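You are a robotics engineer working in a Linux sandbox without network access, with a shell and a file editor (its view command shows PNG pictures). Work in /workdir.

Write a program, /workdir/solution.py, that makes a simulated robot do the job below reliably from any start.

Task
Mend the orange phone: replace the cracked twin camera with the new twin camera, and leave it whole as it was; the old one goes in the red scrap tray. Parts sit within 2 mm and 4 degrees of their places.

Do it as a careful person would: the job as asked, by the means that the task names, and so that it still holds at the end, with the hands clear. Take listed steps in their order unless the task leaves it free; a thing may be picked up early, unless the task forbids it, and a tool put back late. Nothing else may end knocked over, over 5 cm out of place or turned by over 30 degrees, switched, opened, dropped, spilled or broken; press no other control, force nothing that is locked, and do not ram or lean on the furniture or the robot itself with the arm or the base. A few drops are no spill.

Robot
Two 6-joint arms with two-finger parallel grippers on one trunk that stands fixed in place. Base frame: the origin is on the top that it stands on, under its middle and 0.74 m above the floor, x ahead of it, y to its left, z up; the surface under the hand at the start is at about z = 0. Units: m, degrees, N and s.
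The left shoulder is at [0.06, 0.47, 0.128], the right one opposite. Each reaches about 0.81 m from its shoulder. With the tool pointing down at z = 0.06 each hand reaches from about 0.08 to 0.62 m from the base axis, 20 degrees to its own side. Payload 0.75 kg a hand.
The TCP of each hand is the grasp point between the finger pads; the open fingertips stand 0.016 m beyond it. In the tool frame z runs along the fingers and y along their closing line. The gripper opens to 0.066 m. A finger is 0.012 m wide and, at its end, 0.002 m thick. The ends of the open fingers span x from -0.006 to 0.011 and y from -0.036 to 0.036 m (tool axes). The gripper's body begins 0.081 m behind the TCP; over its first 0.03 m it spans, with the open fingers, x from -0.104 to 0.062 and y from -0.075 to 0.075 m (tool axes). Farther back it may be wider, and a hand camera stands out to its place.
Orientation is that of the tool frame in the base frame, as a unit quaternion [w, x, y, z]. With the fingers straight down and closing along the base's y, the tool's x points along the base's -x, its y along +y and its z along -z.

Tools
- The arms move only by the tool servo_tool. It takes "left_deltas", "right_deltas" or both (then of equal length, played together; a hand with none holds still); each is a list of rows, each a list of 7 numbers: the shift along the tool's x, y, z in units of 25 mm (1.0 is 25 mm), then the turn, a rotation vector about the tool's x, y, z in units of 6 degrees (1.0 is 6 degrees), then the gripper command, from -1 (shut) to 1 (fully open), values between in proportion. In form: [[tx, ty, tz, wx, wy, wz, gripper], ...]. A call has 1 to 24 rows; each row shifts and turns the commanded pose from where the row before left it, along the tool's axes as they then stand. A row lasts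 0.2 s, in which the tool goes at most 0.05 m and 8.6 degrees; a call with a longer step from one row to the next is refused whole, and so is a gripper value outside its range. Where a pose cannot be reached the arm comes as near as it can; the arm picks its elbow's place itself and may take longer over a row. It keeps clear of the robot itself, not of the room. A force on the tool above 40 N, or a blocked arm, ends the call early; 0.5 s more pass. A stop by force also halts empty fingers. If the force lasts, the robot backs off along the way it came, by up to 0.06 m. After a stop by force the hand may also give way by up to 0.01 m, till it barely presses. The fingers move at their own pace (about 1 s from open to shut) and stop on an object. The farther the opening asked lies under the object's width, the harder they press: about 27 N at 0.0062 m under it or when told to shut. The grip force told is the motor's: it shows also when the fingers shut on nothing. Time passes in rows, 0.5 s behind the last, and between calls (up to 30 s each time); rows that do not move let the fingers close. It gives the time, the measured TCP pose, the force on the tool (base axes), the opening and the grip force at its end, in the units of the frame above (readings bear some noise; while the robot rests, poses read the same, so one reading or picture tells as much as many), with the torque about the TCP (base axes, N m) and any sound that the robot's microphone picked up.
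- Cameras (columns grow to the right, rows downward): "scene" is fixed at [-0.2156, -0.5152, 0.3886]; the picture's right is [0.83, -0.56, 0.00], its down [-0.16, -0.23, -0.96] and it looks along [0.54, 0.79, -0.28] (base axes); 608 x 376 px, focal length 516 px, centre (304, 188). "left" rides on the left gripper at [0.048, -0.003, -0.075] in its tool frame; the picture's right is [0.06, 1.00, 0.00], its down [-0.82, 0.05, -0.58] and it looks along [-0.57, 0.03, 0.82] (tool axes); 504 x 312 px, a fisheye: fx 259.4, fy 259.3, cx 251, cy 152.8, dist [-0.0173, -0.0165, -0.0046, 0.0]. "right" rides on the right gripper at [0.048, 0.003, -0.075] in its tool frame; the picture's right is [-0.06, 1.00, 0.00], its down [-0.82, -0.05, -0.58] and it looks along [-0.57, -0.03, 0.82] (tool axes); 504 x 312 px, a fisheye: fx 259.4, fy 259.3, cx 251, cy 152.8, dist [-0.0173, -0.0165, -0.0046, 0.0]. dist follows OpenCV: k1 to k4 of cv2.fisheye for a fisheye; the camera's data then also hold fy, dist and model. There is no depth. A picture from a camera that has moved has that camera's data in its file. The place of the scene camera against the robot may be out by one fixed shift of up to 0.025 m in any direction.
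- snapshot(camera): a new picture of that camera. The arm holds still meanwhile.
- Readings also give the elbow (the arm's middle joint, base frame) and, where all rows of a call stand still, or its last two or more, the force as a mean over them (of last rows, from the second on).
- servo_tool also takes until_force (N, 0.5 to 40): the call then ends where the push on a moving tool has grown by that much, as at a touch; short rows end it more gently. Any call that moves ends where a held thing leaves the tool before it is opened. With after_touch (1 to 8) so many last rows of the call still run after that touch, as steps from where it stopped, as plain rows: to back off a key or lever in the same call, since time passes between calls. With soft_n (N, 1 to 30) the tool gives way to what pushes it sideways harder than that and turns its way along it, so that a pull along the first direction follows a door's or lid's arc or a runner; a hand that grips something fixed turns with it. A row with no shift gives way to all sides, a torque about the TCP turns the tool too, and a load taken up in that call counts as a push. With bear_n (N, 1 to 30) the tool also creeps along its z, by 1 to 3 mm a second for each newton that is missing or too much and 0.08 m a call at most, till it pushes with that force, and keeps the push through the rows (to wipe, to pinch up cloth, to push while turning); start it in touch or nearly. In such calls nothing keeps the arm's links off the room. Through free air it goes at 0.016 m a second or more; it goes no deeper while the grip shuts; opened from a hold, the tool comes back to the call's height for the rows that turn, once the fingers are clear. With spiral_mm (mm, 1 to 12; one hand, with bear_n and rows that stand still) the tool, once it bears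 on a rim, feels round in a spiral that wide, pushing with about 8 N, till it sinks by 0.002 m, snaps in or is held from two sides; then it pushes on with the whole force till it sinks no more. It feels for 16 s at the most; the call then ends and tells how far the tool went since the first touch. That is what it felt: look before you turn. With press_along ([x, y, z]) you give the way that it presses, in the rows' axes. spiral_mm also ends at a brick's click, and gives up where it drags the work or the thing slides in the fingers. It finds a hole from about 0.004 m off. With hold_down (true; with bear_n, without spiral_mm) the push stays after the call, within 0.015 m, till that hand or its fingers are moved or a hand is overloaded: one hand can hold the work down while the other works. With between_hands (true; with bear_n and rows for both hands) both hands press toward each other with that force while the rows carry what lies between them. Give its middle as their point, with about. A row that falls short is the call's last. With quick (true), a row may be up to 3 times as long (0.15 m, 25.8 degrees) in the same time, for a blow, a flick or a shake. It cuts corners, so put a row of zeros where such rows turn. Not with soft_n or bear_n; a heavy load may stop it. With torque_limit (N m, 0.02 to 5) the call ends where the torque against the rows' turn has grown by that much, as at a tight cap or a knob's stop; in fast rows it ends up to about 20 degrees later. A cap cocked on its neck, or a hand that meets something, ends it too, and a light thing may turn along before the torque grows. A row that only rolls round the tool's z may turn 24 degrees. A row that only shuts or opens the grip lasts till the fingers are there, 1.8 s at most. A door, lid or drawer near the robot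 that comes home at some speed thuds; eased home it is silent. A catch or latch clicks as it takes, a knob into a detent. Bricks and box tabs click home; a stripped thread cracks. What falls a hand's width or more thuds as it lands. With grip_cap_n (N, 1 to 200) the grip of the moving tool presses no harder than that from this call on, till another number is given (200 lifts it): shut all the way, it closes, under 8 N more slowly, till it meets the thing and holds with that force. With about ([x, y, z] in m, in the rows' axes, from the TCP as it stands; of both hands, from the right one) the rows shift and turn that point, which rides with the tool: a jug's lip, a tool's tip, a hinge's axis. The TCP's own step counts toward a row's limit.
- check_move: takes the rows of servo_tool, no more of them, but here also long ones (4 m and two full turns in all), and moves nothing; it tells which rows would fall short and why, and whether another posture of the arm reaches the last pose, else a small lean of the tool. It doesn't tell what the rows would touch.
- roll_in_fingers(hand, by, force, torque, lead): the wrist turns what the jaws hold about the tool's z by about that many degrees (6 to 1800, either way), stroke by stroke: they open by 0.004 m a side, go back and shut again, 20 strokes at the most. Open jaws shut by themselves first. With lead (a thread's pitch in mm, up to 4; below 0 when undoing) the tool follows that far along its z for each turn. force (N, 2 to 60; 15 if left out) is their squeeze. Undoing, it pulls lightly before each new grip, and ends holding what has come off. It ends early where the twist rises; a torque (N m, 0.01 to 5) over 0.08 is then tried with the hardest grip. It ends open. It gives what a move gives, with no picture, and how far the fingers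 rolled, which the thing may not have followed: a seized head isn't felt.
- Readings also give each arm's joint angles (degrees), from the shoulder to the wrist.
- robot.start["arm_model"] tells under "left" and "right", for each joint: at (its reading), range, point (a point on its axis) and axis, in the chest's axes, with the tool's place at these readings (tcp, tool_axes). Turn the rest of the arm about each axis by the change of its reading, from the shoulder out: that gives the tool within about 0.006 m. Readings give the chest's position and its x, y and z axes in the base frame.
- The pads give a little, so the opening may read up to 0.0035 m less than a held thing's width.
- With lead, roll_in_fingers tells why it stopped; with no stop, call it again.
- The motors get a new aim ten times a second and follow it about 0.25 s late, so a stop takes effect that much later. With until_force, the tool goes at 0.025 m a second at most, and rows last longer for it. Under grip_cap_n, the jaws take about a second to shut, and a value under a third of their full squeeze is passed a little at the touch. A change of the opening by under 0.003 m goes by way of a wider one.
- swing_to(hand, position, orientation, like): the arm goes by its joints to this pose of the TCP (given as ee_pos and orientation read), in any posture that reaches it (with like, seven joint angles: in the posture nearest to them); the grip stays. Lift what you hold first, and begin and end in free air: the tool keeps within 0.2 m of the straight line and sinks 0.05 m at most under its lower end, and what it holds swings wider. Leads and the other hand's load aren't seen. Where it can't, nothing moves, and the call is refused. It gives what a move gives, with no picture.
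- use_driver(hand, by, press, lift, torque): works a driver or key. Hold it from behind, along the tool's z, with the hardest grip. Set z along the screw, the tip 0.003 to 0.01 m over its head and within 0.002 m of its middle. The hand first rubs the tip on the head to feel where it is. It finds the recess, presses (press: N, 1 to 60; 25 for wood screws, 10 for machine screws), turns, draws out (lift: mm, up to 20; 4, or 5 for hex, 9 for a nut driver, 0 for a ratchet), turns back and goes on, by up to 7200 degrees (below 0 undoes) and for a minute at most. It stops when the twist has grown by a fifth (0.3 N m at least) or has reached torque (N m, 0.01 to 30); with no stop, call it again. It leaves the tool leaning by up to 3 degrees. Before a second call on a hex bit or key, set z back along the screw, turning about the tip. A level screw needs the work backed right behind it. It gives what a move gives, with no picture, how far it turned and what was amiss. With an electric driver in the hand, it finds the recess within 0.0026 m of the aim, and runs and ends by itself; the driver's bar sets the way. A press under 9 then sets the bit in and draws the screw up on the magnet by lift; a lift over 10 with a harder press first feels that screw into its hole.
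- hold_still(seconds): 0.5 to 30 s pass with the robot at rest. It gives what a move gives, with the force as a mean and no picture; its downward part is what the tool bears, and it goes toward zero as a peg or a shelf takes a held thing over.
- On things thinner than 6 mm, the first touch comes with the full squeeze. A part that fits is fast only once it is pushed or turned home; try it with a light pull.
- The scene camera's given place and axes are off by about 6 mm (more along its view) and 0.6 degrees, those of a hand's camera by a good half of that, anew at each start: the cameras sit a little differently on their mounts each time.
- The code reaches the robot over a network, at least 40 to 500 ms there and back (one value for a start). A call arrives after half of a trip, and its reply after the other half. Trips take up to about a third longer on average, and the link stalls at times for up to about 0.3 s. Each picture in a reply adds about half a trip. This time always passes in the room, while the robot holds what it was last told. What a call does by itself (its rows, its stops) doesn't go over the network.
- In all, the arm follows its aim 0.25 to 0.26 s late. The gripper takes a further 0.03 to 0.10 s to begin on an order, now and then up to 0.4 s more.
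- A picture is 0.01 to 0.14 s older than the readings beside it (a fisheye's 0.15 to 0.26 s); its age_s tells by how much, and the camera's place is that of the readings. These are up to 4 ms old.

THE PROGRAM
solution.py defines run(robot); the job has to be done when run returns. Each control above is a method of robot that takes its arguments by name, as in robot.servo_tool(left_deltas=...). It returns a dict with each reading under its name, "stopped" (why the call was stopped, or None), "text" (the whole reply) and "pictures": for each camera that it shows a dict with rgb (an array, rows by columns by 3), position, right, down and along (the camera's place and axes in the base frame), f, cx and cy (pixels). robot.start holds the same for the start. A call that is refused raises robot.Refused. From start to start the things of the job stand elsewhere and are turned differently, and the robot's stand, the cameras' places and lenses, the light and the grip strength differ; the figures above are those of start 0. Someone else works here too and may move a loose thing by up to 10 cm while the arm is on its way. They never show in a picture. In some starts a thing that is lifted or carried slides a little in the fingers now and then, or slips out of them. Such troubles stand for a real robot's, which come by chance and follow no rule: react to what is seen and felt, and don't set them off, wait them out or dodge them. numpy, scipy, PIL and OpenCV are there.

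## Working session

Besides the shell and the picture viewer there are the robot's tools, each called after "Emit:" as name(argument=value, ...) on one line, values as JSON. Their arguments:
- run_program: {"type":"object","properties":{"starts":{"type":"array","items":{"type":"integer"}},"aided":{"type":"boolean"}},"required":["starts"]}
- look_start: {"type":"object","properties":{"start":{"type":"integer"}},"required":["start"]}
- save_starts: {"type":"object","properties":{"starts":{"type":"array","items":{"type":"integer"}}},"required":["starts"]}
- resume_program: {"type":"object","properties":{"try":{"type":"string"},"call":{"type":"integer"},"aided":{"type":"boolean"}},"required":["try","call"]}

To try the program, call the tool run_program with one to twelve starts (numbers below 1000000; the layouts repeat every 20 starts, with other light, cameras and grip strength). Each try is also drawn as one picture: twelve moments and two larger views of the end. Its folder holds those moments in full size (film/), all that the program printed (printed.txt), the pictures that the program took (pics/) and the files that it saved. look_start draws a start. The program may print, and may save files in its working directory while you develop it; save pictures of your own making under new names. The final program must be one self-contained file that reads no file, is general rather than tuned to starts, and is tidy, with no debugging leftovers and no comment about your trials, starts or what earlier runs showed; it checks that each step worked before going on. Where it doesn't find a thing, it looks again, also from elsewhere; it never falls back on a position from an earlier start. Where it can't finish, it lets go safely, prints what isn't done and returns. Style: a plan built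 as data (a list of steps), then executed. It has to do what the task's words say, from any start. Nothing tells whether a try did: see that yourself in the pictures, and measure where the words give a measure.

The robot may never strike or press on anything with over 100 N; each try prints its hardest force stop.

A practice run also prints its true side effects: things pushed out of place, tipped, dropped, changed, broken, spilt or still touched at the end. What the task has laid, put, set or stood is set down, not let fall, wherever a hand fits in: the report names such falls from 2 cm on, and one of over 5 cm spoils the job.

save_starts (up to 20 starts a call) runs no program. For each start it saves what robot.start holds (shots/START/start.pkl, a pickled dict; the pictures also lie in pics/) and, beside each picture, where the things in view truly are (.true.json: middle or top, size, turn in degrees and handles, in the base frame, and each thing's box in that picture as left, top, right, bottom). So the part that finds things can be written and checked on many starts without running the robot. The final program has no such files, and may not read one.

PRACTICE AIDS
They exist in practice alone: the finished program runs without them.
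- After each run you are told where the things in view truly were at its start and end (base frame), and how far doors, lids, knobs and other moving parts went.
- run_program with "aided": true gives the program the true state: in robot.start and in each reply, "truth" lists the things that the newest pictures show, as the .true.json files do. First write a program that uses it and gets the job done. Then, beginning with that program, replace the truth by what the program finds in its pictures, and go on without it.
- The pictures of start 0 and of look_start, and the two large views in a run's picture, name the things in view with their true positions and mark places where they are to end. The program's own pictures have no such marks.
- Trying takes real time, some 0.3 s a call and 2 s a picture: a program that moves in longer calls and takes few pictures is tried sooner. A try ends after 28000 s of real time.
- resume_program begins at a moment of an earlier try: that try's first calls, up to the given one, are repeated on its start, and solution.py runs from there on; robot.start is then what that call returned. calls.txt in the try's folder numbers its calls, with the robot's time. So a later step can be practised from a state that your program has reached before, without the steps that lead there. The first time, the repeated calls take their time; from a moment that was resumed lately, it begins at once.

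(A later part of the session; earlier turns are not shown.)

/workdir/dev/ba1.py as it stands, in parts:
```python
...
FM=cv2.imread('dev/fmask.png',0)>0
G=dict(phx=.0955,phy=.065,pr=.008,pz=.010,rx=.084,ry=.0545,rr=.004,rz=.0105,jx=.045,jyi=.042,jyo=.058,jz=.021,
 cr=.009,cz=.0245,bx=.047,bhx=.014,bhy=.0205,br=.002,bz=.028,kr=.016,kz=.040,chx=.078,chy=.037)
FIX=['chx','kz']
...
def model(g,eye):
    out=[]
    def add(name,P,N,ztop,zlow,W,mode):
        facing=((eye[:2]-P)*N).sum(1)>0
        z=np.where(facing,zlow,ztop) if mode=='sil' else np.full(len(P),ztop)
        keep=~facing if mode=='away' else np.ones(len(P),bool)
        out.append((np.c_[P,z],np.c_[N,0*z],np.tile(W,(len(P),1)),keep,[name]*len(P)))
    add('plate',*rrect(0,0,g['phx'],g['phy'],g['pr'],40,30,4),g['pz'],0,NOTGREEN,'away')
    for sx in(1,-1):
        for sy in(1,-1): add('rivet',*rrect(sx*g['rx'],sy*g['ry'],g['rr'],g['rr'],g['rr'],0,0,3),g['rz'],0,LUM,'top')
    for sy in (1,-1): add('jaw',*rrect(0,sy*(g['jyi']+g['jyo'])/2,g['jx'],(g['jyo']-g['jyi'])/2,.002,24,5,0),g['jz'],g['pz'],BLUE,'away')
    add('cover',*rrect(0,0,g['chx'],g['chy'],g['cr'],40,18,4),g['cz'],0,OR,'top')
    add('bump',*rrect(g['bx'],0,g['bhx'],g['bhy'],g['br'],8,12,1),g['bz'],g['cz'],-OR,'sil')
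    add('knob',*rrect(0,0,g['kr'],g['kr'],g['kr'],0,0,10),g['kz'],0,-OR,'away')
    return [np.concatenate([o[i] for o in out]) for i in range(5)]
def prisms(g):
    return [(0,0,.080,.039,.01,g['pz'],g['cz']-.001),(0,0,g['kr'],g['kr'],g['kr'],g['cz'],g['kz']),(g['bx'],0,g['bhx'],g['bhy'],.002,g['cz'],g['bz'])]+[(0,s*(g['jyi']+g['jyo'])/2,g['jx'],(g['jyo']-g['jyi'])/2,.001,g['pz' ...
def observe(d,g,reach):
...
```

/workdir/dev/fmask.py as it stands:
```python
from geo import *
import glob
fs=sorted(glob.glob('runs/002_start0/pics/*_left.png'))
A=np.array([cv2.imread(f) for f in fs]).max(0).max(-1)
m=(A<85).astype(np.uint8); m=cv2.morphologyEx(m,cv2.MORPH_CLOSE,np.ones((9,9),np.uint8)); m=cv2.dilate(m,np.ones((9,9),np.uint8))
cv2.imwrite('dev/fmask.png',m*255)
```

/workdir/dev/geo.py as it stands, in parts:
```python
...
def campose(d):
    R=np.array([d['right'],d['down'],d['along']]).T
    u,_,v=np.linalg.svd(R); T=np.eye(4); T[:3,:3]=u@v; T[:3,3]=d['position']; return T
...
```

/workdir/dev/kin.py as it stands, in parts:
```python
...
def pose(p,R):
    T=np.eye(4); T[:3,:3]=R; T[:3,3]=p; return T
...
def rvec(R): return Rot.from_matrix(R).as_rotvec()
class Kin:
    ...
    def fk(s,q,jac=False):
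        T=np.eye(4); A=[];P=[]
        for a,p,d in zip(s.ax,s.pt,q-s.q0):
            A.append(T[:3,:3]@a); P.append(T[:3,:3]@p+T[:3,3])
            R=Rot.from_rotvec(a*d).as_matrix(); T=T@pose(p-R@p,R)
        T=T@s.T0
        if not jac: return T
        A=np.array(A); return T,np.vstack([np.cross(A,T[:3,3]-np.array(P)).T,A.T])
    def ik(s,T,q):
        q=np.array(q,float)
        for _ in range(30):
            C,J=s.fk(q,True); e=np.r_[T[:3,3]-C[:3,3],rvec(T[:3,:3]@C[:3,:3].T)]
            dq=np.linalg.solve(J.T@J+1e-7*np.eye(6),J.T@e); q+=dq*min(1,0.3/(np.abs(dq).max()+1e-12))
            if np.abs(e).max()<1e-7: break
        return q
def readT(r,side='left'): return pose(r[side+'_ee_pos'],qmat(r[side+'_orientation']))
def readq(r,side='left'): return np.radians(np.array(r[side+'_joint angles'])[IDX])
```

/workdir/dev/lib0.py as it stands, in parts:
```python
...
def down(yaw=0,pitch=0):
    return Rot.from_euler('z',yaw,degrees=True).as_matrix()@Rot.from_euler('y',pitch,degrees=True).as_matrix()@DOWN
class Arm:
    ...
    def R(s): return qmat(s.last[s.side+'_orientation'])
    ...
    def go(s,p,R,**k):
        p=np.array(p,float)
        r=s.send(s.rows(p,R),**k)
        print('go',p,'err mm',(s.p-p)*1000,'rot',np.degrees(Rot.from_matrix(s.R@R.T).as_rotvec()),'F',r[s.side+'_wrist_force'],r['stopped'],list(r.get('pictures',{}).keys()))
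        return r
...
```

View /workdir/dev/a.png

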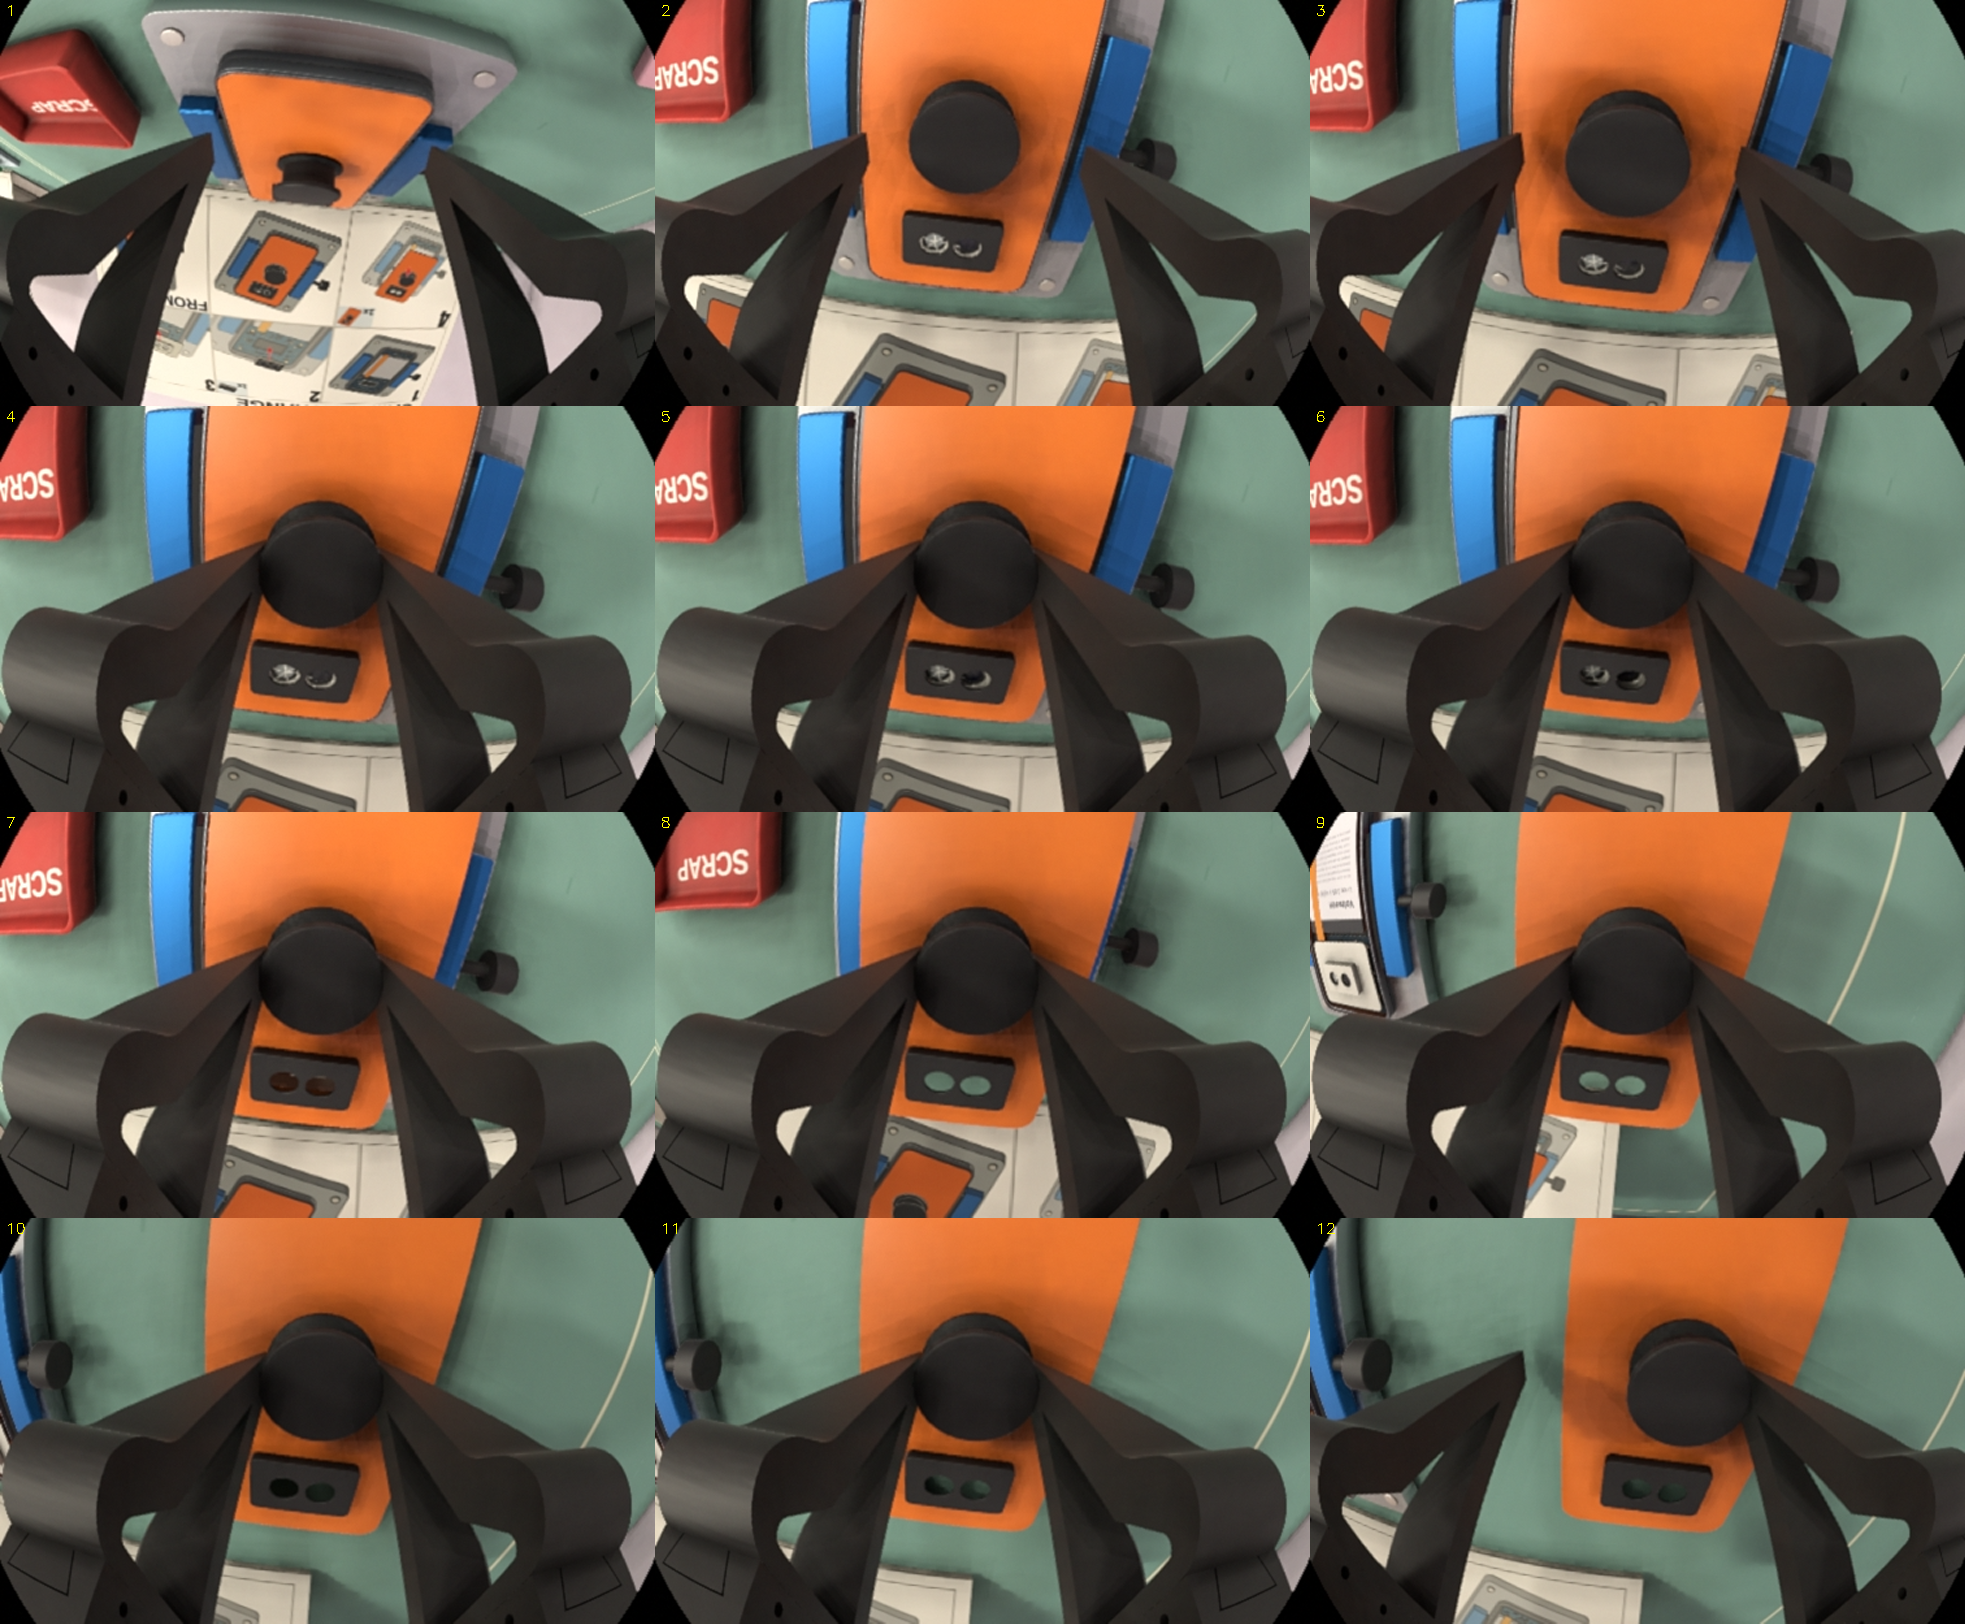

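```bash
cd /workdir; python3 dev/fmask.py; time python3 dev/ba1.py
```

```text
phx 95.17 +- 0.03
phy 65.10 +- 0.02
pr 8.93 +- 0.07
pz 17.57 +- 0.13
rx 82.99 +- 0.02
ry 54.03 +- 0.02
rr 3.89 +- 0.01
rz 19.08 +- 0.12
jx 44.47 +- 0.02
jyi 42.84 +- 0.07
jyo 59.43 +- 0.02
jz 26.24 +- 0.12
cr 9.17 +- 0.05
cz 29.61 +- 0.12
bx 47.09 +- 0.02
bhx 13.44 +- 0.03
bhy 20.41 +- 0.01
br 3.73 +- 0.07
bz 33.66 +- 0.12
kr 16.34 +- 0.03
kz 40.00 +- 0.00
chx 78.00 +- 0.00
chy 37.02 +- 0.01
343 0.12 [-0.0205  0.0004  0.1521] true-read mm [-0.3231  1.6408  5.835 ] [-0.3273  0.4015  3.0344]
451 0.11 [-0.0206 -0.0007  0.1492] true-read mm [-1.0479  1.7002  6.0419] [0.6496 0.2785 2.7598]
292 0.13 [0.     0.0011 0.0792] true-read mm [-1.2246  1.038   5.8021] [-0.3963  0.2165  3.1388]
363 0.12 [-0.0016 -0.001   0.0796] true-read mm [-1.4316  1.2437  6.6695] [1.099  0.282  2.5738]
191 0.15 [0.0497 0.0005 0.0677] true-read mm [-1.1118  1.0194  5.7131] [-0.4233  0.1862  3.108 ]
263 0.12 [ 0.0488 -0.002   0.0725] true-read mm [-1.2875  1.0871  6.188 ] [1.063  0.3436 2.523 ]
188 0.13 [-0.0512  0.1017  0.1188] true-read mm [-0.7889  1.0597  6.1553] [-0.0375  0.4224  3.0777]
302 0.13 [ 0.0005 -0.0029  0.118 ] true-read mm [-0.5777  1.1136  5.6168] [-0.3224  0.3767  3.0872]
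255 0.18 [-0.0799  0.0004  0.0591] true-read mm [-0.4903  1.3974  4.7557] [-2.1758  0.4798  2.5404]
262 0.14 [0.0001 0.0051 0.0554] true-read mm [-1.6033  0.9419  5.639 ] [-0.3491  0.0856  3.064 ]
220 0.14 [0.0006 0.0024 0.0427] true-read mm [-1.5837  1.0136  5.6654] [-0.4245  0.1393  3.1073]
327 0.12 [0.0001 0.0039 0.1109] true-read mm [-0.9662  1.8223  6.3204] [0.337  0.2307 2.9014]
390 0.10 [-0.0214 -0.0138  0.111 ] true-read mm [-1.0247  1.259   5.9085] [0.4418 0.199  2.9311]
288 0.11 [0.0182 0.0159 0.111 ] true-read mm [-1.6818  1.1501  5.84  ] [0.3046 0.2457 2.8056]
318 0.12 [0.0016 0.0017 0.1102] true-read mm [-1.0371  1.3712  5.9831] [0.4392 0.2966 2.951 ]
305 0.10 [0.0001 0.0021 0.0853] true-read mm [-1.3369  1.191   5.9087] [0.4735 0.1335 2.8766]
332 0.11 [0.0007 0.0003 0.1195] true-read mm [-0.7317  1.3483  5.4117] [0.3837 0.4054 2.928 ]
320 0.12 [0.0008 0.0005 0.1133] true-read mm [-0.8588  1.1942  6.1051] [0.393  0.3385 2.9201]
331 0.13 [-0.008   0.0098  0.0977] true-read mm [-1.0517  1.2263  6.1836] [0.4975 0.1649 2.8614]
325 0.11 [ 0.0068 -0.0071  0.1224] true-read mm [-0.697   1.2911  5.812 ] [0.3593 0.397  2.9378]
321 0.12 [ 0.0004 -0.0004  0.1101] true-read mm [-0.8266  1.4391  5.9975] [0.4521 0.2152 2.9619]
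375 0.11 [-0.007  -0.0066  0.1123] true-read mm [-1.1361  1.3453  5.9608] [0.5063 0.3592 2.8732]
310 0.12 [0.0068 0.0069 0.1076] true-read mm [-1.1335  1.2635  5.5619] [0.2978 0.1794 2.9336]
318 0.13 [0.0007 0.0005 0.1088] true-read mm [-1.0029  1.4071  5.7324] [0.4178 0.2778 2.92  ]
353 0.10 [-0.0073  0.0087  0.1102] true-read mm [-1.093   1.1579  6.1958] [0.5121 0.1221 2.8688]
321 0.10 [ 0.0065 -0.0065  0.1062] true-read mm [-1.0398  1.3461  5.7722] [0.2938 0.3685 2.943 ]
317 0.12 [ 0.0014 -0.0001  0.1067] true-read mm [-1.0206  1.377   6.0131] [0.3857 0.3048 2.9002]
324 0.12 [0.0005 0.0006 0.1074] true-read mm [-1.1817  1.095   5.8945] [0.4279 0.3324 2.9088]
320 0.11 [0.0001 0.0005 0.1068] true-read mm [-1.1024  1.4737  5.9203] [0.4183 0.2277 3.027 ]
317 0.13 [0.0002 0.     0.1067] true-read mm [-1.0292  1.3192  5.91  ] [0.4447 0.258  2.9396]
real	0m18.711s
user	0m17.937s
sys	0m0.221s
```

View /workdir/dev/a.png

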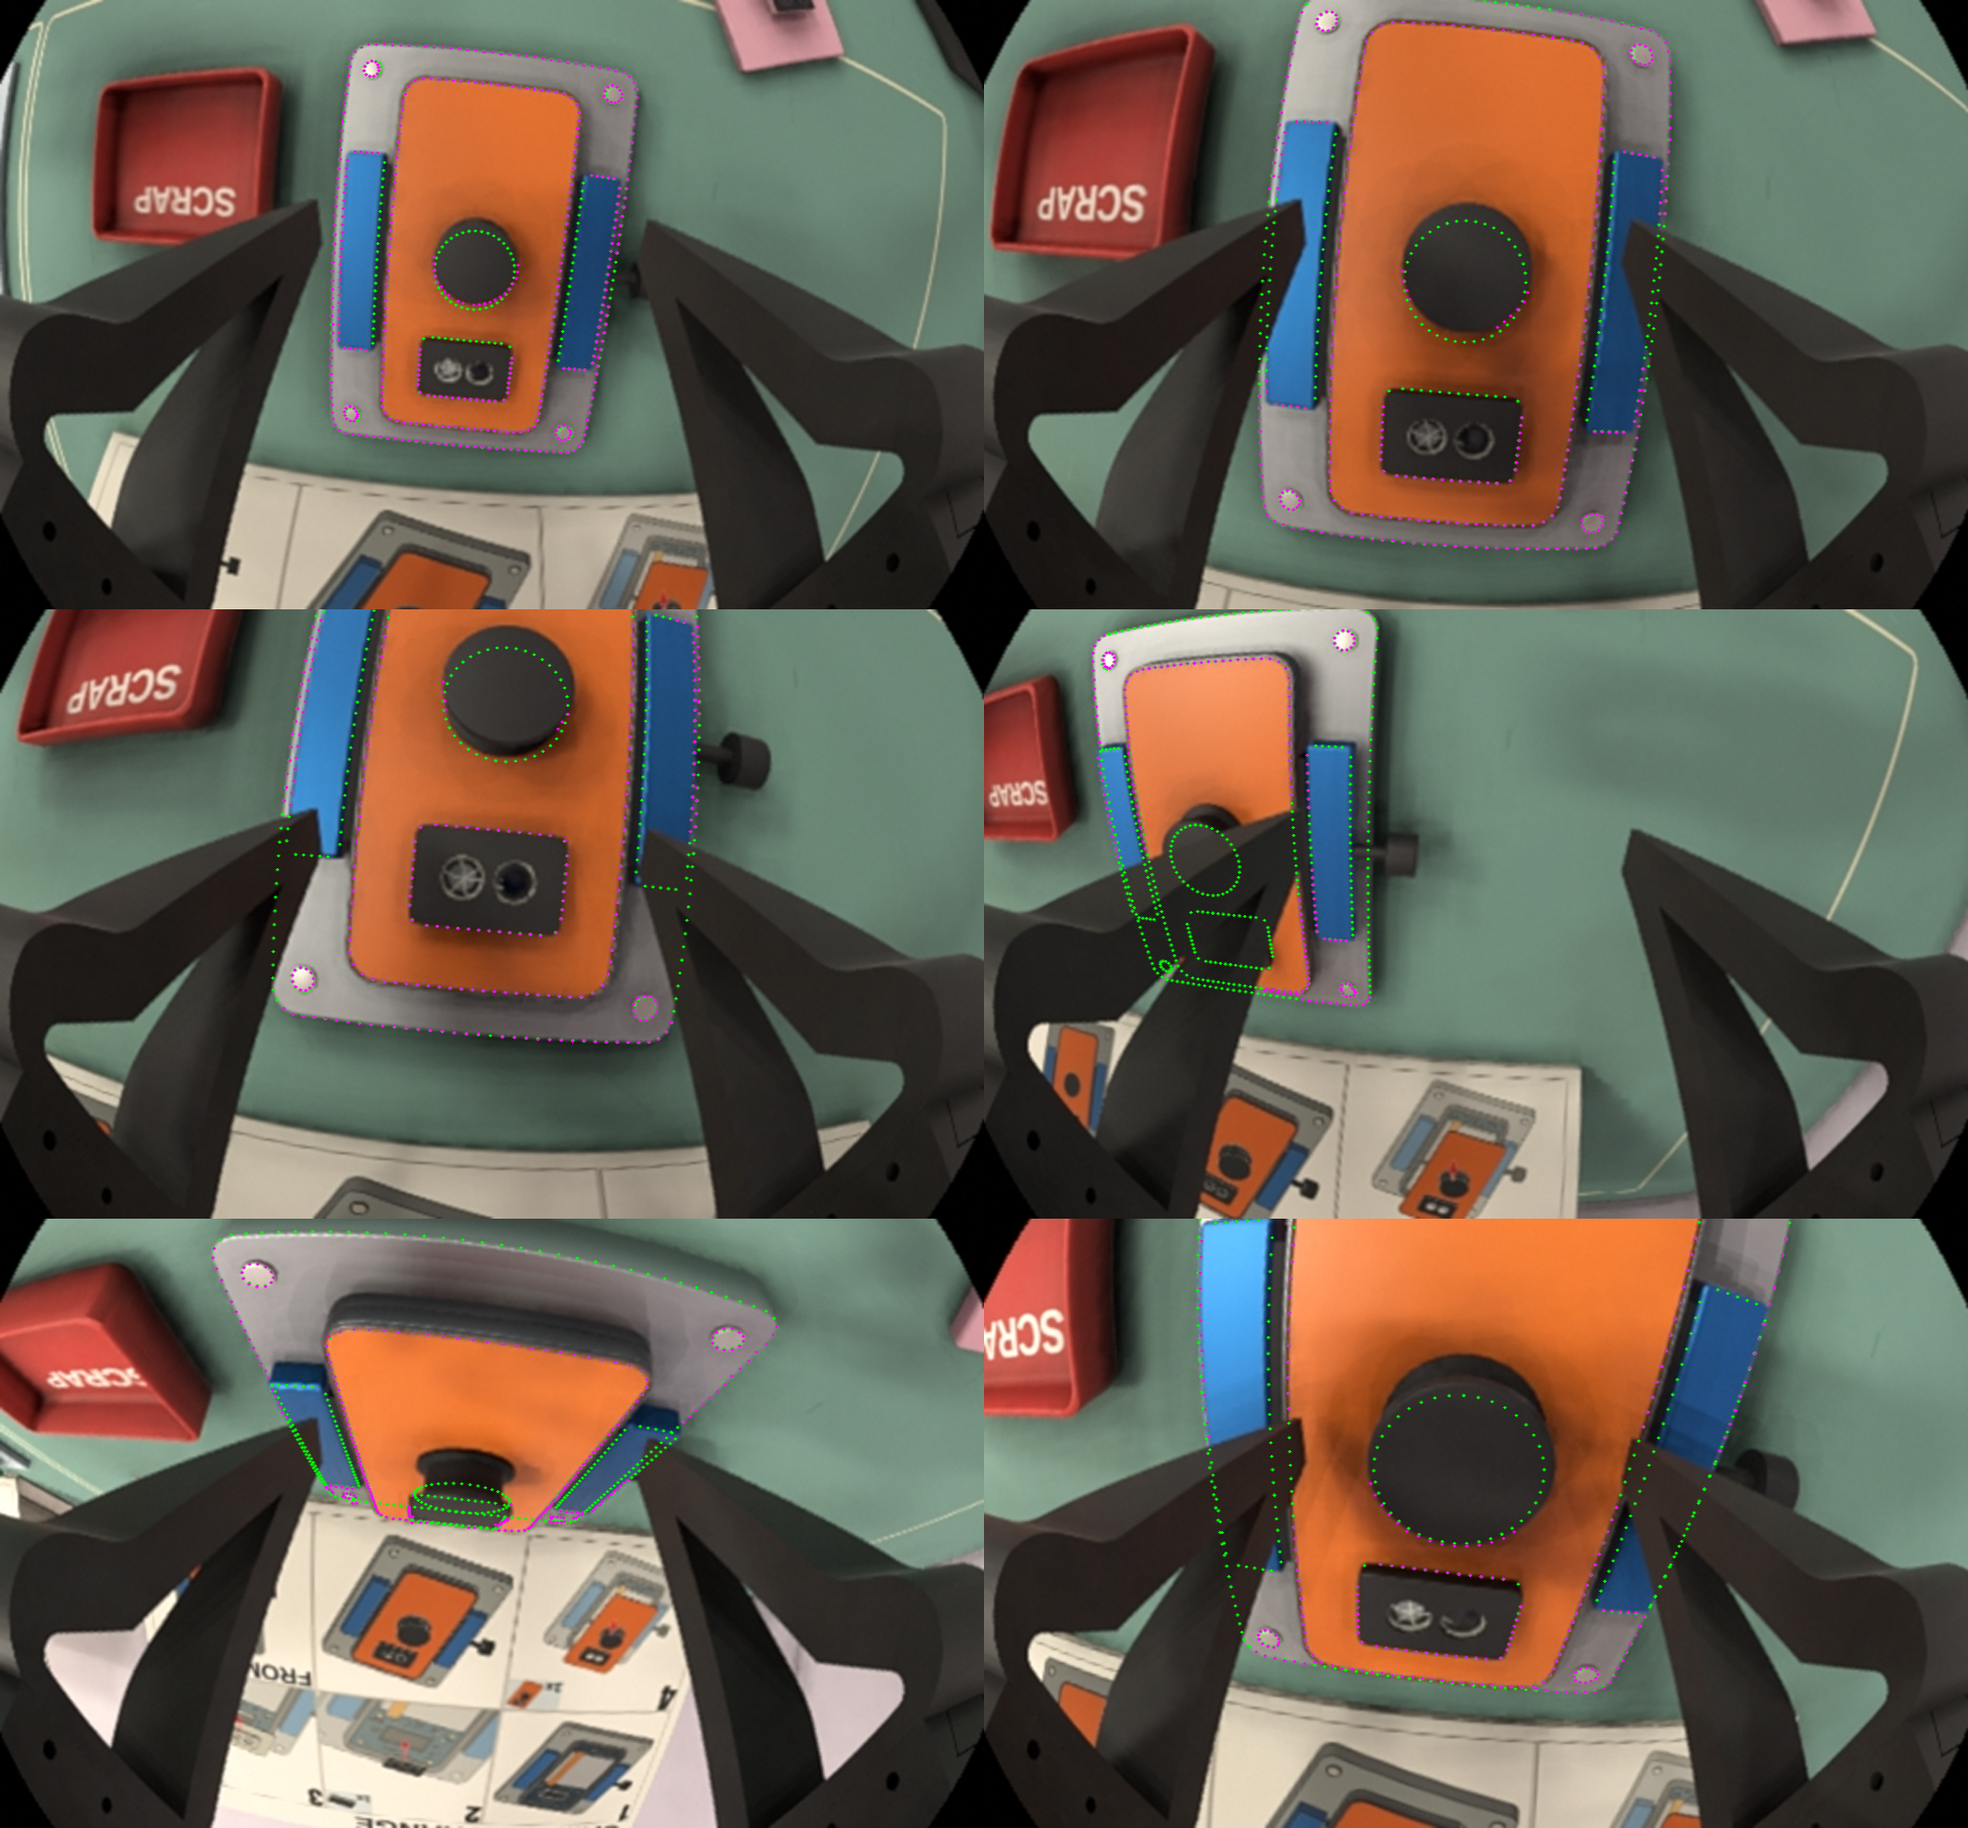

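```bash
cd /workdir; sed -i "s/kr=.016,kz=.040/kx=-.004,kr=.016,kz=.040/; s/add('knob',\*rrect(0,0/add('knob',*rrect(g['kx'],0/; s/(0,0,g\['kr'\],g\['kr'\],g\['kr'\],g/(g['kx'],0,g['kr'],g['kr'],g['kr'],g/; s/pz=.010,/pz=.012,/; s/rz=.0105/rz=.0135/" dev/ba1.py; python3 dev/ba1.py | head -36
```

```text
phx 95.19 +- 0.03
phy 65.11 +- 0.02
pr 8.96 +- 0.07
pz 12.15 +- 0.08
rx 82.98 +- 0.02
ry 54.03 +- 0.02
rr 3.89 +- 0.01
rz 13.70 +- 0.07
jx 44.48 +- 0.02
jyi 42.82 +- 0.07
jyo 59.42 +- 0.02
jz 20.83 +- 0.07
cr 9.20 +- 0.05
cz 24.20 +- 0.06
bx 47.10 +- 0.02
bhx 13.36 +- 0.02
bhy 20.40 +- 0.01
br 3.69 +- 0.07
bz 28.35 +- 0.07
kx -3.90 +- 0.02
kr 16.79 +- 0.01
kz 40.00 +- 0.00
chx 78.00 +- 0.00
chy 37.02 +- 0.01
335 0.11 [-0.0205  0.0004  0.1521] true-read mm [-0.6314  1.5184  0.4232] [-0.2822  0.3138  3.0427]
449 0.10 [-0.0206 -0.0007  0.1492] true-read mm [-1.0889  1.561   0.6422] [0.705  0.2664 2.7624]
292 0.12 [0.     0.0011 0.0792] true-read mm [-1.1043  0.979   0.403 ] [-0.3528  0.2653  3.1412]
393 0.12 [-0.0016 -0.001   0.0796] true-read mm [-1.5374  1.1824  1.2599] [1.1423 0.229  2.58  ]
196 0.13 [0.0497 0.0005 0.0677] true-read mm [-1.088   0.9792  0.3073] [-0.3806  0.2084  3.1361]
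273 0.13 [ 0.0488 -0.002   0.0725] true-read mm [-1.2777  1.003   0.7789] [1.1419 0.3413 2.544 ]
192 0.14 [-0.0512  0.1017  0.1188] true-read mm [-0.7966  1.0632  0.7791] [-0.0398  0.4282  3.0826]
298 0.09 [ 0.0005 -0.0029  0.118 ] true-read mm [-0.7942  1.0861  0.2493] [-0.3076  0.3057  3.0931]
254 0.18 [-0.0799  0.0004  0.0591] true-read mm [-0.4736  1.4453 -0.6685] [-2.2099  0.4788  2.5426]
269 0.13 [0.0001 0.0051 0.0554] true-read mm [-1.3411  0.8858  0.2226] [-0.2914  0.1869  3.1077]
229 0.11 [0.0006 0.0024 0.0427] true-read mm [-1.3405  0.9498  0.2425] [-0.3377  0.2274  3.1308]
335 0.12 [0.0001 0.0039 0.1109] true-read mm [-1.0294  1.6835  0.9245] [0.407  0.2017 2.906 ]
```

```bash
cd /workdir; cat > dev/t1.py <<'E'
from geo import *
from kin import *
ims=[]
for s in range(20):
    st=pickle.load(open(f'shots/{s}/start.pkl','rb')); d=st['pictures']['left']
    K=Kin(st); C=np.linalg.inv(K.T0)@campose(d)
    print(s,C[:3,3],C[:3,0],C[:3,2],d['f'],d['fy'],d['cx'],d['cy'],d['dist'],d['rgb'].shape,st['left_width'],d['rgb'].mean((0,1)).round())
    ims.append(d['rgb'][...,::-1])
cv2.imwrite('dev/a.png',np.vstack([np.hstack(ims[i:i+4]) for i in range(0,20,4)]))
E
python3 dev/t1.py
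```

```text
0 [ 0.048  -0.003  -0.0742] [ 0.0602  0.9982 -0.0012] [-0.5731  0.0356  0.8187] 259.4 259.3 251.0 152.8 [-0.0173 -0.0165 -0.0046  0.    ] (312, 504, 3) 0.0658 [95. 96. 87.]
1 [ 0.0478 -0.0031 -0.0743] [0.0605 0.9982 0.0007] [-0.5736  0.0341  0.8184] 259.4 259.3 251.0 152.8 [-0.0173 -0.0165 -0.0046  0.    ] (312, 504, 3) 0.0659 [ 98. 103.  98.]
2 [ 0.0481 -0.0032 -0.0741] [ 0.0595  0.9982 -0.    ] [-0.5744  0.0343  0.8179] 259.4 259.3 251.0 152.8 [-0.0173 -0.0165 -0.0046  0.    ] (312, 504, 3) 0.0663 [101. 107. 109.]
3 [ 0.0479 -0.0028 -0.0739] [0.0603 0.9982 0.0008] [-0.5747  0.034   0.8177] 259.4 259.3 251.0 152.8 [-0.0173 -0.0165 -0.0046  0.    ] (312, 504, 3) 0.0661 [92. 96. 93.]
4 [ 0.0474 -0.0027 -0.0742] [ 0.0615  0.9981 -0.0001] [-0.5737  0.0354  0.8183] 259.4 259.3 251.0 152.8 [-0.0173 -0.0165 -0.0046  0.    ] (312, 504, 3) 0.0659 [ 90.  97. 105.]
5 [ 0.048  -0.0031 -0.0739] [ 0.0594  0.9982 -0.0001] [-0.5749  0.0342  0.8175] 259.4 259.3 251.0 152.8 [-0.0173 -0.0165 -0.0046  0.    ] (312, 504, 3) 0.0661 [87. 85. 84.]
6 [ 0.048  -0.0029 -0.0738] [ 0.0616  0.9981 -0.0007] [-0.5738  0.036   0.8182] 259.4 259.3 251.0 152.8 [-0.0173 -0.0165 -0.0046  0.    ] (312, 504, 3) 0.066 [91. 93. 88.]
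7 [ 0.0478 -0.0032 -0.0739] [ 0.0605  0.9982 -0.0008] [-0.5737  0.0354  0.8183] 259.4 259.3 251.0 152.8 [-0.0173 -0.0165 -0.0046  0.    ] (312, 504, 3) 0.0661 [115. 112. 112.]
8 [ 0.0478 -0.0027 -0.0745] [ 0.0583  0.9983 -0.0004] [-0.5746  0.0339  0.8177] 259.4 259.3 251.0 152.8 [-0.0173 -0.0165 -0.0046  0.    ] (312, 504, 3) 0.0661 [ 92.  99. 100.]
9 [ 0.0478 -0.003  -0.0744] [ 0.0598  0.9982 -0.0003] [-0.5727  0.0346  0.8191] 259.4 259.3 251.0 152.8 [-0.0173 -0.0165 -0.0046  0.    ] (312, 504, 3) 0.066 [124. 130. 129.]
10 [ 0.0478 -0.0026 -0.0739] [ 0.0593  0.9982 -0.0014] [-0.5746  0.0353  0.8177] 259.4 259.3 251.0 152.8 [-0.0173 -0.0165 -0.0046  0.    ] (312, 504, 3) 0.0661 [ 99. 100.  97.]
11 [ 0.0477 -0.0027 -0.0744] [0.0586 0.9983 0.    ] [-0.5745  0.0337  0.8178] 259.4 259.3 251.0 152.8 [-0.0173 -0.0165 -0.0046  0.    ] (312, 504, 3) 0.0661 [84. 87. 83.]
12 [ 0.0476 -0.003  -0.074 ] [0.059  0.9983 0.0008] [-0.5739  0.0332  0.8182] 259.4 259.3 251.0 152.8 [-0.0173 -0.0165 -0.0046  0.    ] (312, 504, 3) 0.0661 [93. 96. 94.]
13 [ 0.0477 -0.0029 -0.0746] [0.0603 0.9982 0.0003] [-0.5723  0.0344  0.8193] 259.4 259.3 251.0 152.8 [-0.0173 -0.0165 -0.0046  0.    ] (312, 504, 3) 0.0662 [79. 77. 73.]
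14 [ 0.0479 -0.003  -0.0741] [0.0589 0.9983 0.001 ] [-0.5734  0.033   0.8186] 259.4 259.3 251.0 152.8 [-0.0173 -0.0165 -0.0046  0.    ] (312, 504, 3) 0.0659 [85. 92. 89.]
15 [ 0.0481 -0.0031 -0.0739] [0.059  0.9983 0.0005] [-0.5742  0.0335  0.818 ] 259.4 259.3 251.0 152.8 [-0.0173 -0.0165 -0.0046  0.    ] (312, 504, 3) 0.0661 [70. 68. 65.]
16 [ 0.0476 -0.0031 -0.0741] [ 0.0593  0.9982 -0.0002] [-0.5742  0.0342  0.818 ] 259.4 259.3 251.0 152.8 [-0.0173 -0.0165 -0.0046  0.    ] (312, 504, 3) 0.0662 [101. 101.  96.]
17 [ 0.0483 -0.003  -0.0742] [ 0.0602  0.9982 -0.    ] [-0.5748  0.0347  0.8175] 259.4 259.3 251.0 152.8 [-0.0173 -0.0165 -0.0046  0.    ] (312, 504, 3) 0.0661 [ 92. 103. 106.]
18 [ 0.0482 -0.0031 -0.0739] [0.0608 0.9981 0.0001] [-0.5743  0.0349  0.8179] 259.4 259.3 251.0 152.8 [-0.0173 -0.0165 -0.0046  0.    ] (312, 504, 3) 0.066 [112. 121. 122.]
19 [ 0.0477 -0.0031 -0.0744] [0.0587 0.9983 0.0001] [-0.5744  0.0337  0.8179] 259.4 259.3 251.0 152.8 [-0.0173 -0.0165 -0.0046  0.    ] (312, 504, 3) 0.066 [ 89.  97. 101.]
```

View /workdir/dev/a.png

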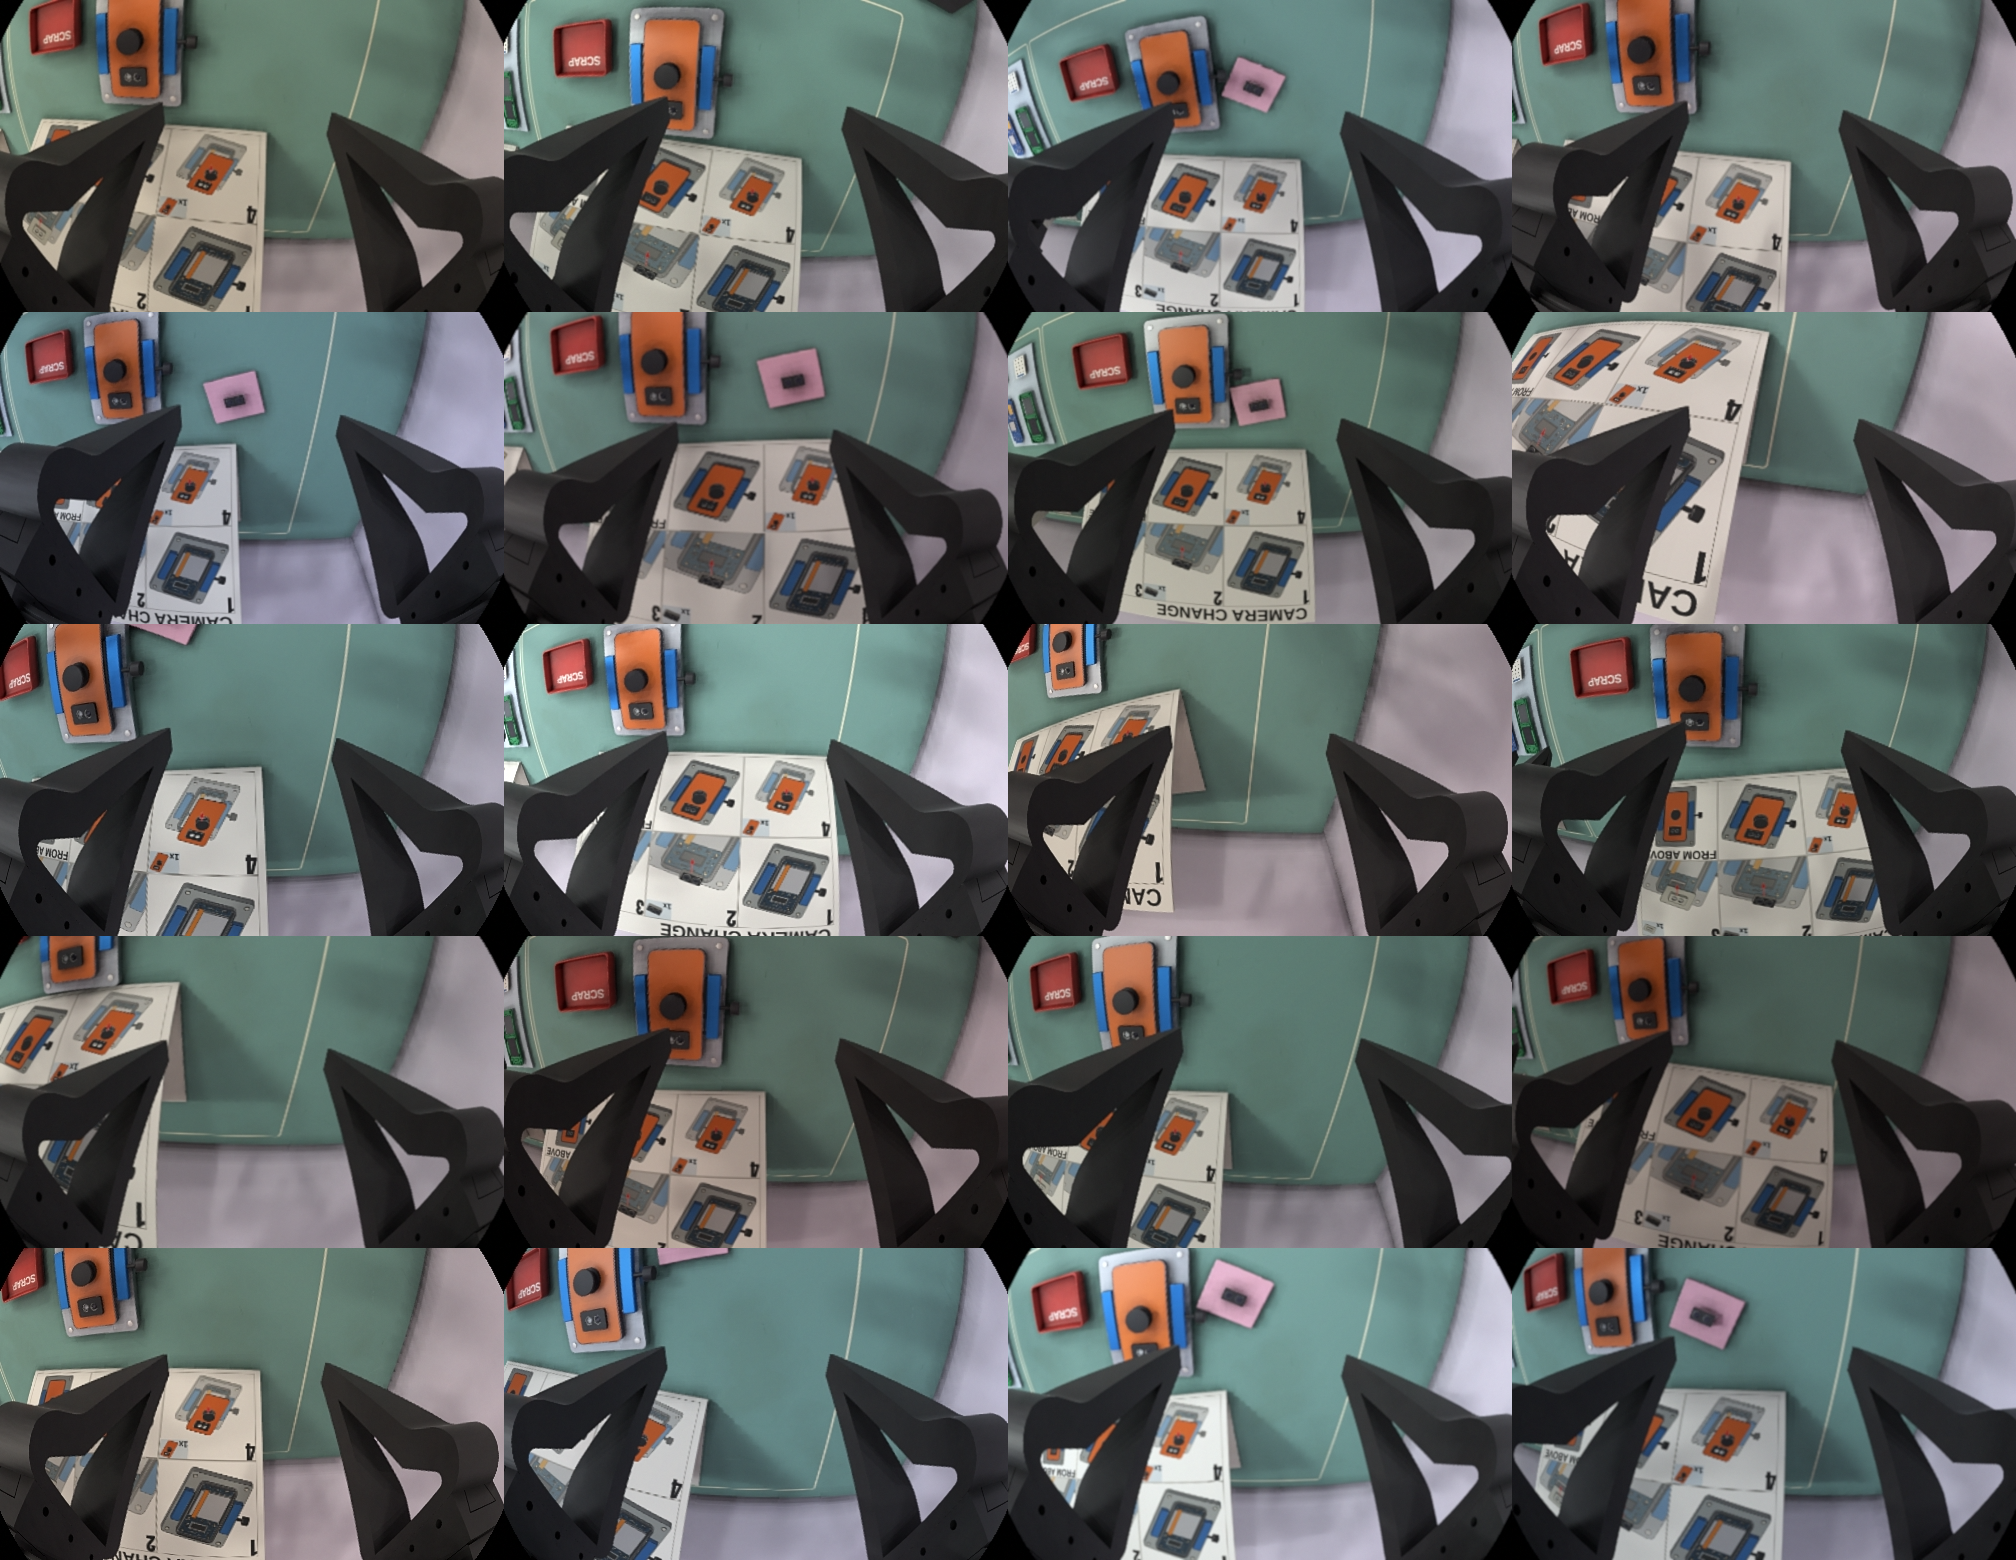

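```bash
cd /workdir; cat dev/lib0.py dev/kin.py > solution.py; cat >> solution.py <<'E'
def run(robot):
    K=Kin(robot.start); b=Arm(robot,'right')
    r=robot.start
    if r['right_ee_pos'][1]>-0.3: b.go([0.25,-0.35,0.25],down()); r=b.last
    C=readT(r); q=K.ik(C,readq(r)); data=[]
    st={'C':C,'r':r,'g':1}
    def to(T,n=None,tag='',pic=False,hold=0):
        C=st['C']; d=T[:3,3]-C[:3,3]; rv=rvec(C[:3,:3].T@T[:3,:3])
        n=n or max(1,int(np.ceil(max(np.linalg.norm(d)/0.025,np.degrees(np.linalg.norm(rv))/6))))
        rows=[];R=C[:3,:3]
        for i in range(n):
            rows.append([float(v) for v in np.r_[R.T@d/n/0.025,np.degrees(rv)/n/6,st['g']]]); R=R@Rot.from_rotvec(rv/n).as_matrix()
        rows+=[[0,0,0,0,0,0,st['g']]]*hold
        r=robot.servo_tool(left_deltas=rows); st['C']=T
        e={'C':T,'r':{k:v for k,v in r.items() if k not in('pictures','truth')},'tag':tag}
        if pic: e['pic']=robot.snapshot(camera='left')['pictures']['left']
        data.append(e)
    ph=[t for t in robot.start['truth'] if t['name']=='orange phone cover'][0]['centre']
    T=pose([0.2,0.42,0.10],down(0,25)); to(pose([0.2,0.42,0.25],down(0,10))); to(T,pic=True,hold=1)
    for g in (0.2,-0.4,-1):
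        st['g']=g; to(T,pic=True,hold=1,tag='g')
    st['g']=1
    for p in ([0.15,0.3],[0.1,0.15],[0.3,0.35],[ph[0]+0.047,ph[1]],[ph[0]-0.04,ph[1]-0.12]):
        to(pose(p+[0.12],down(0)))
        T=pose(p+[0.085],down(0)); to(T); q=K.ik(T,q)
        for s in (-1,1,-1):
            to(K.fk(q+s*np.radians([1,2,1.5,1.5,1.5,1.5])),tag='pm',n=3)
    to(pose([ph[0]-0.02,ph[1],0.14],down(0,15)),pic=True,hold=1)
    to(pose([ph[0]+0.04,ph[1],0.07],down(0,0)),pic=True,hold=1)
    pickle.dump({'start':robot.start,'data':data},open('fr.pkl','wb'))
E
```

```text
(no output)
```

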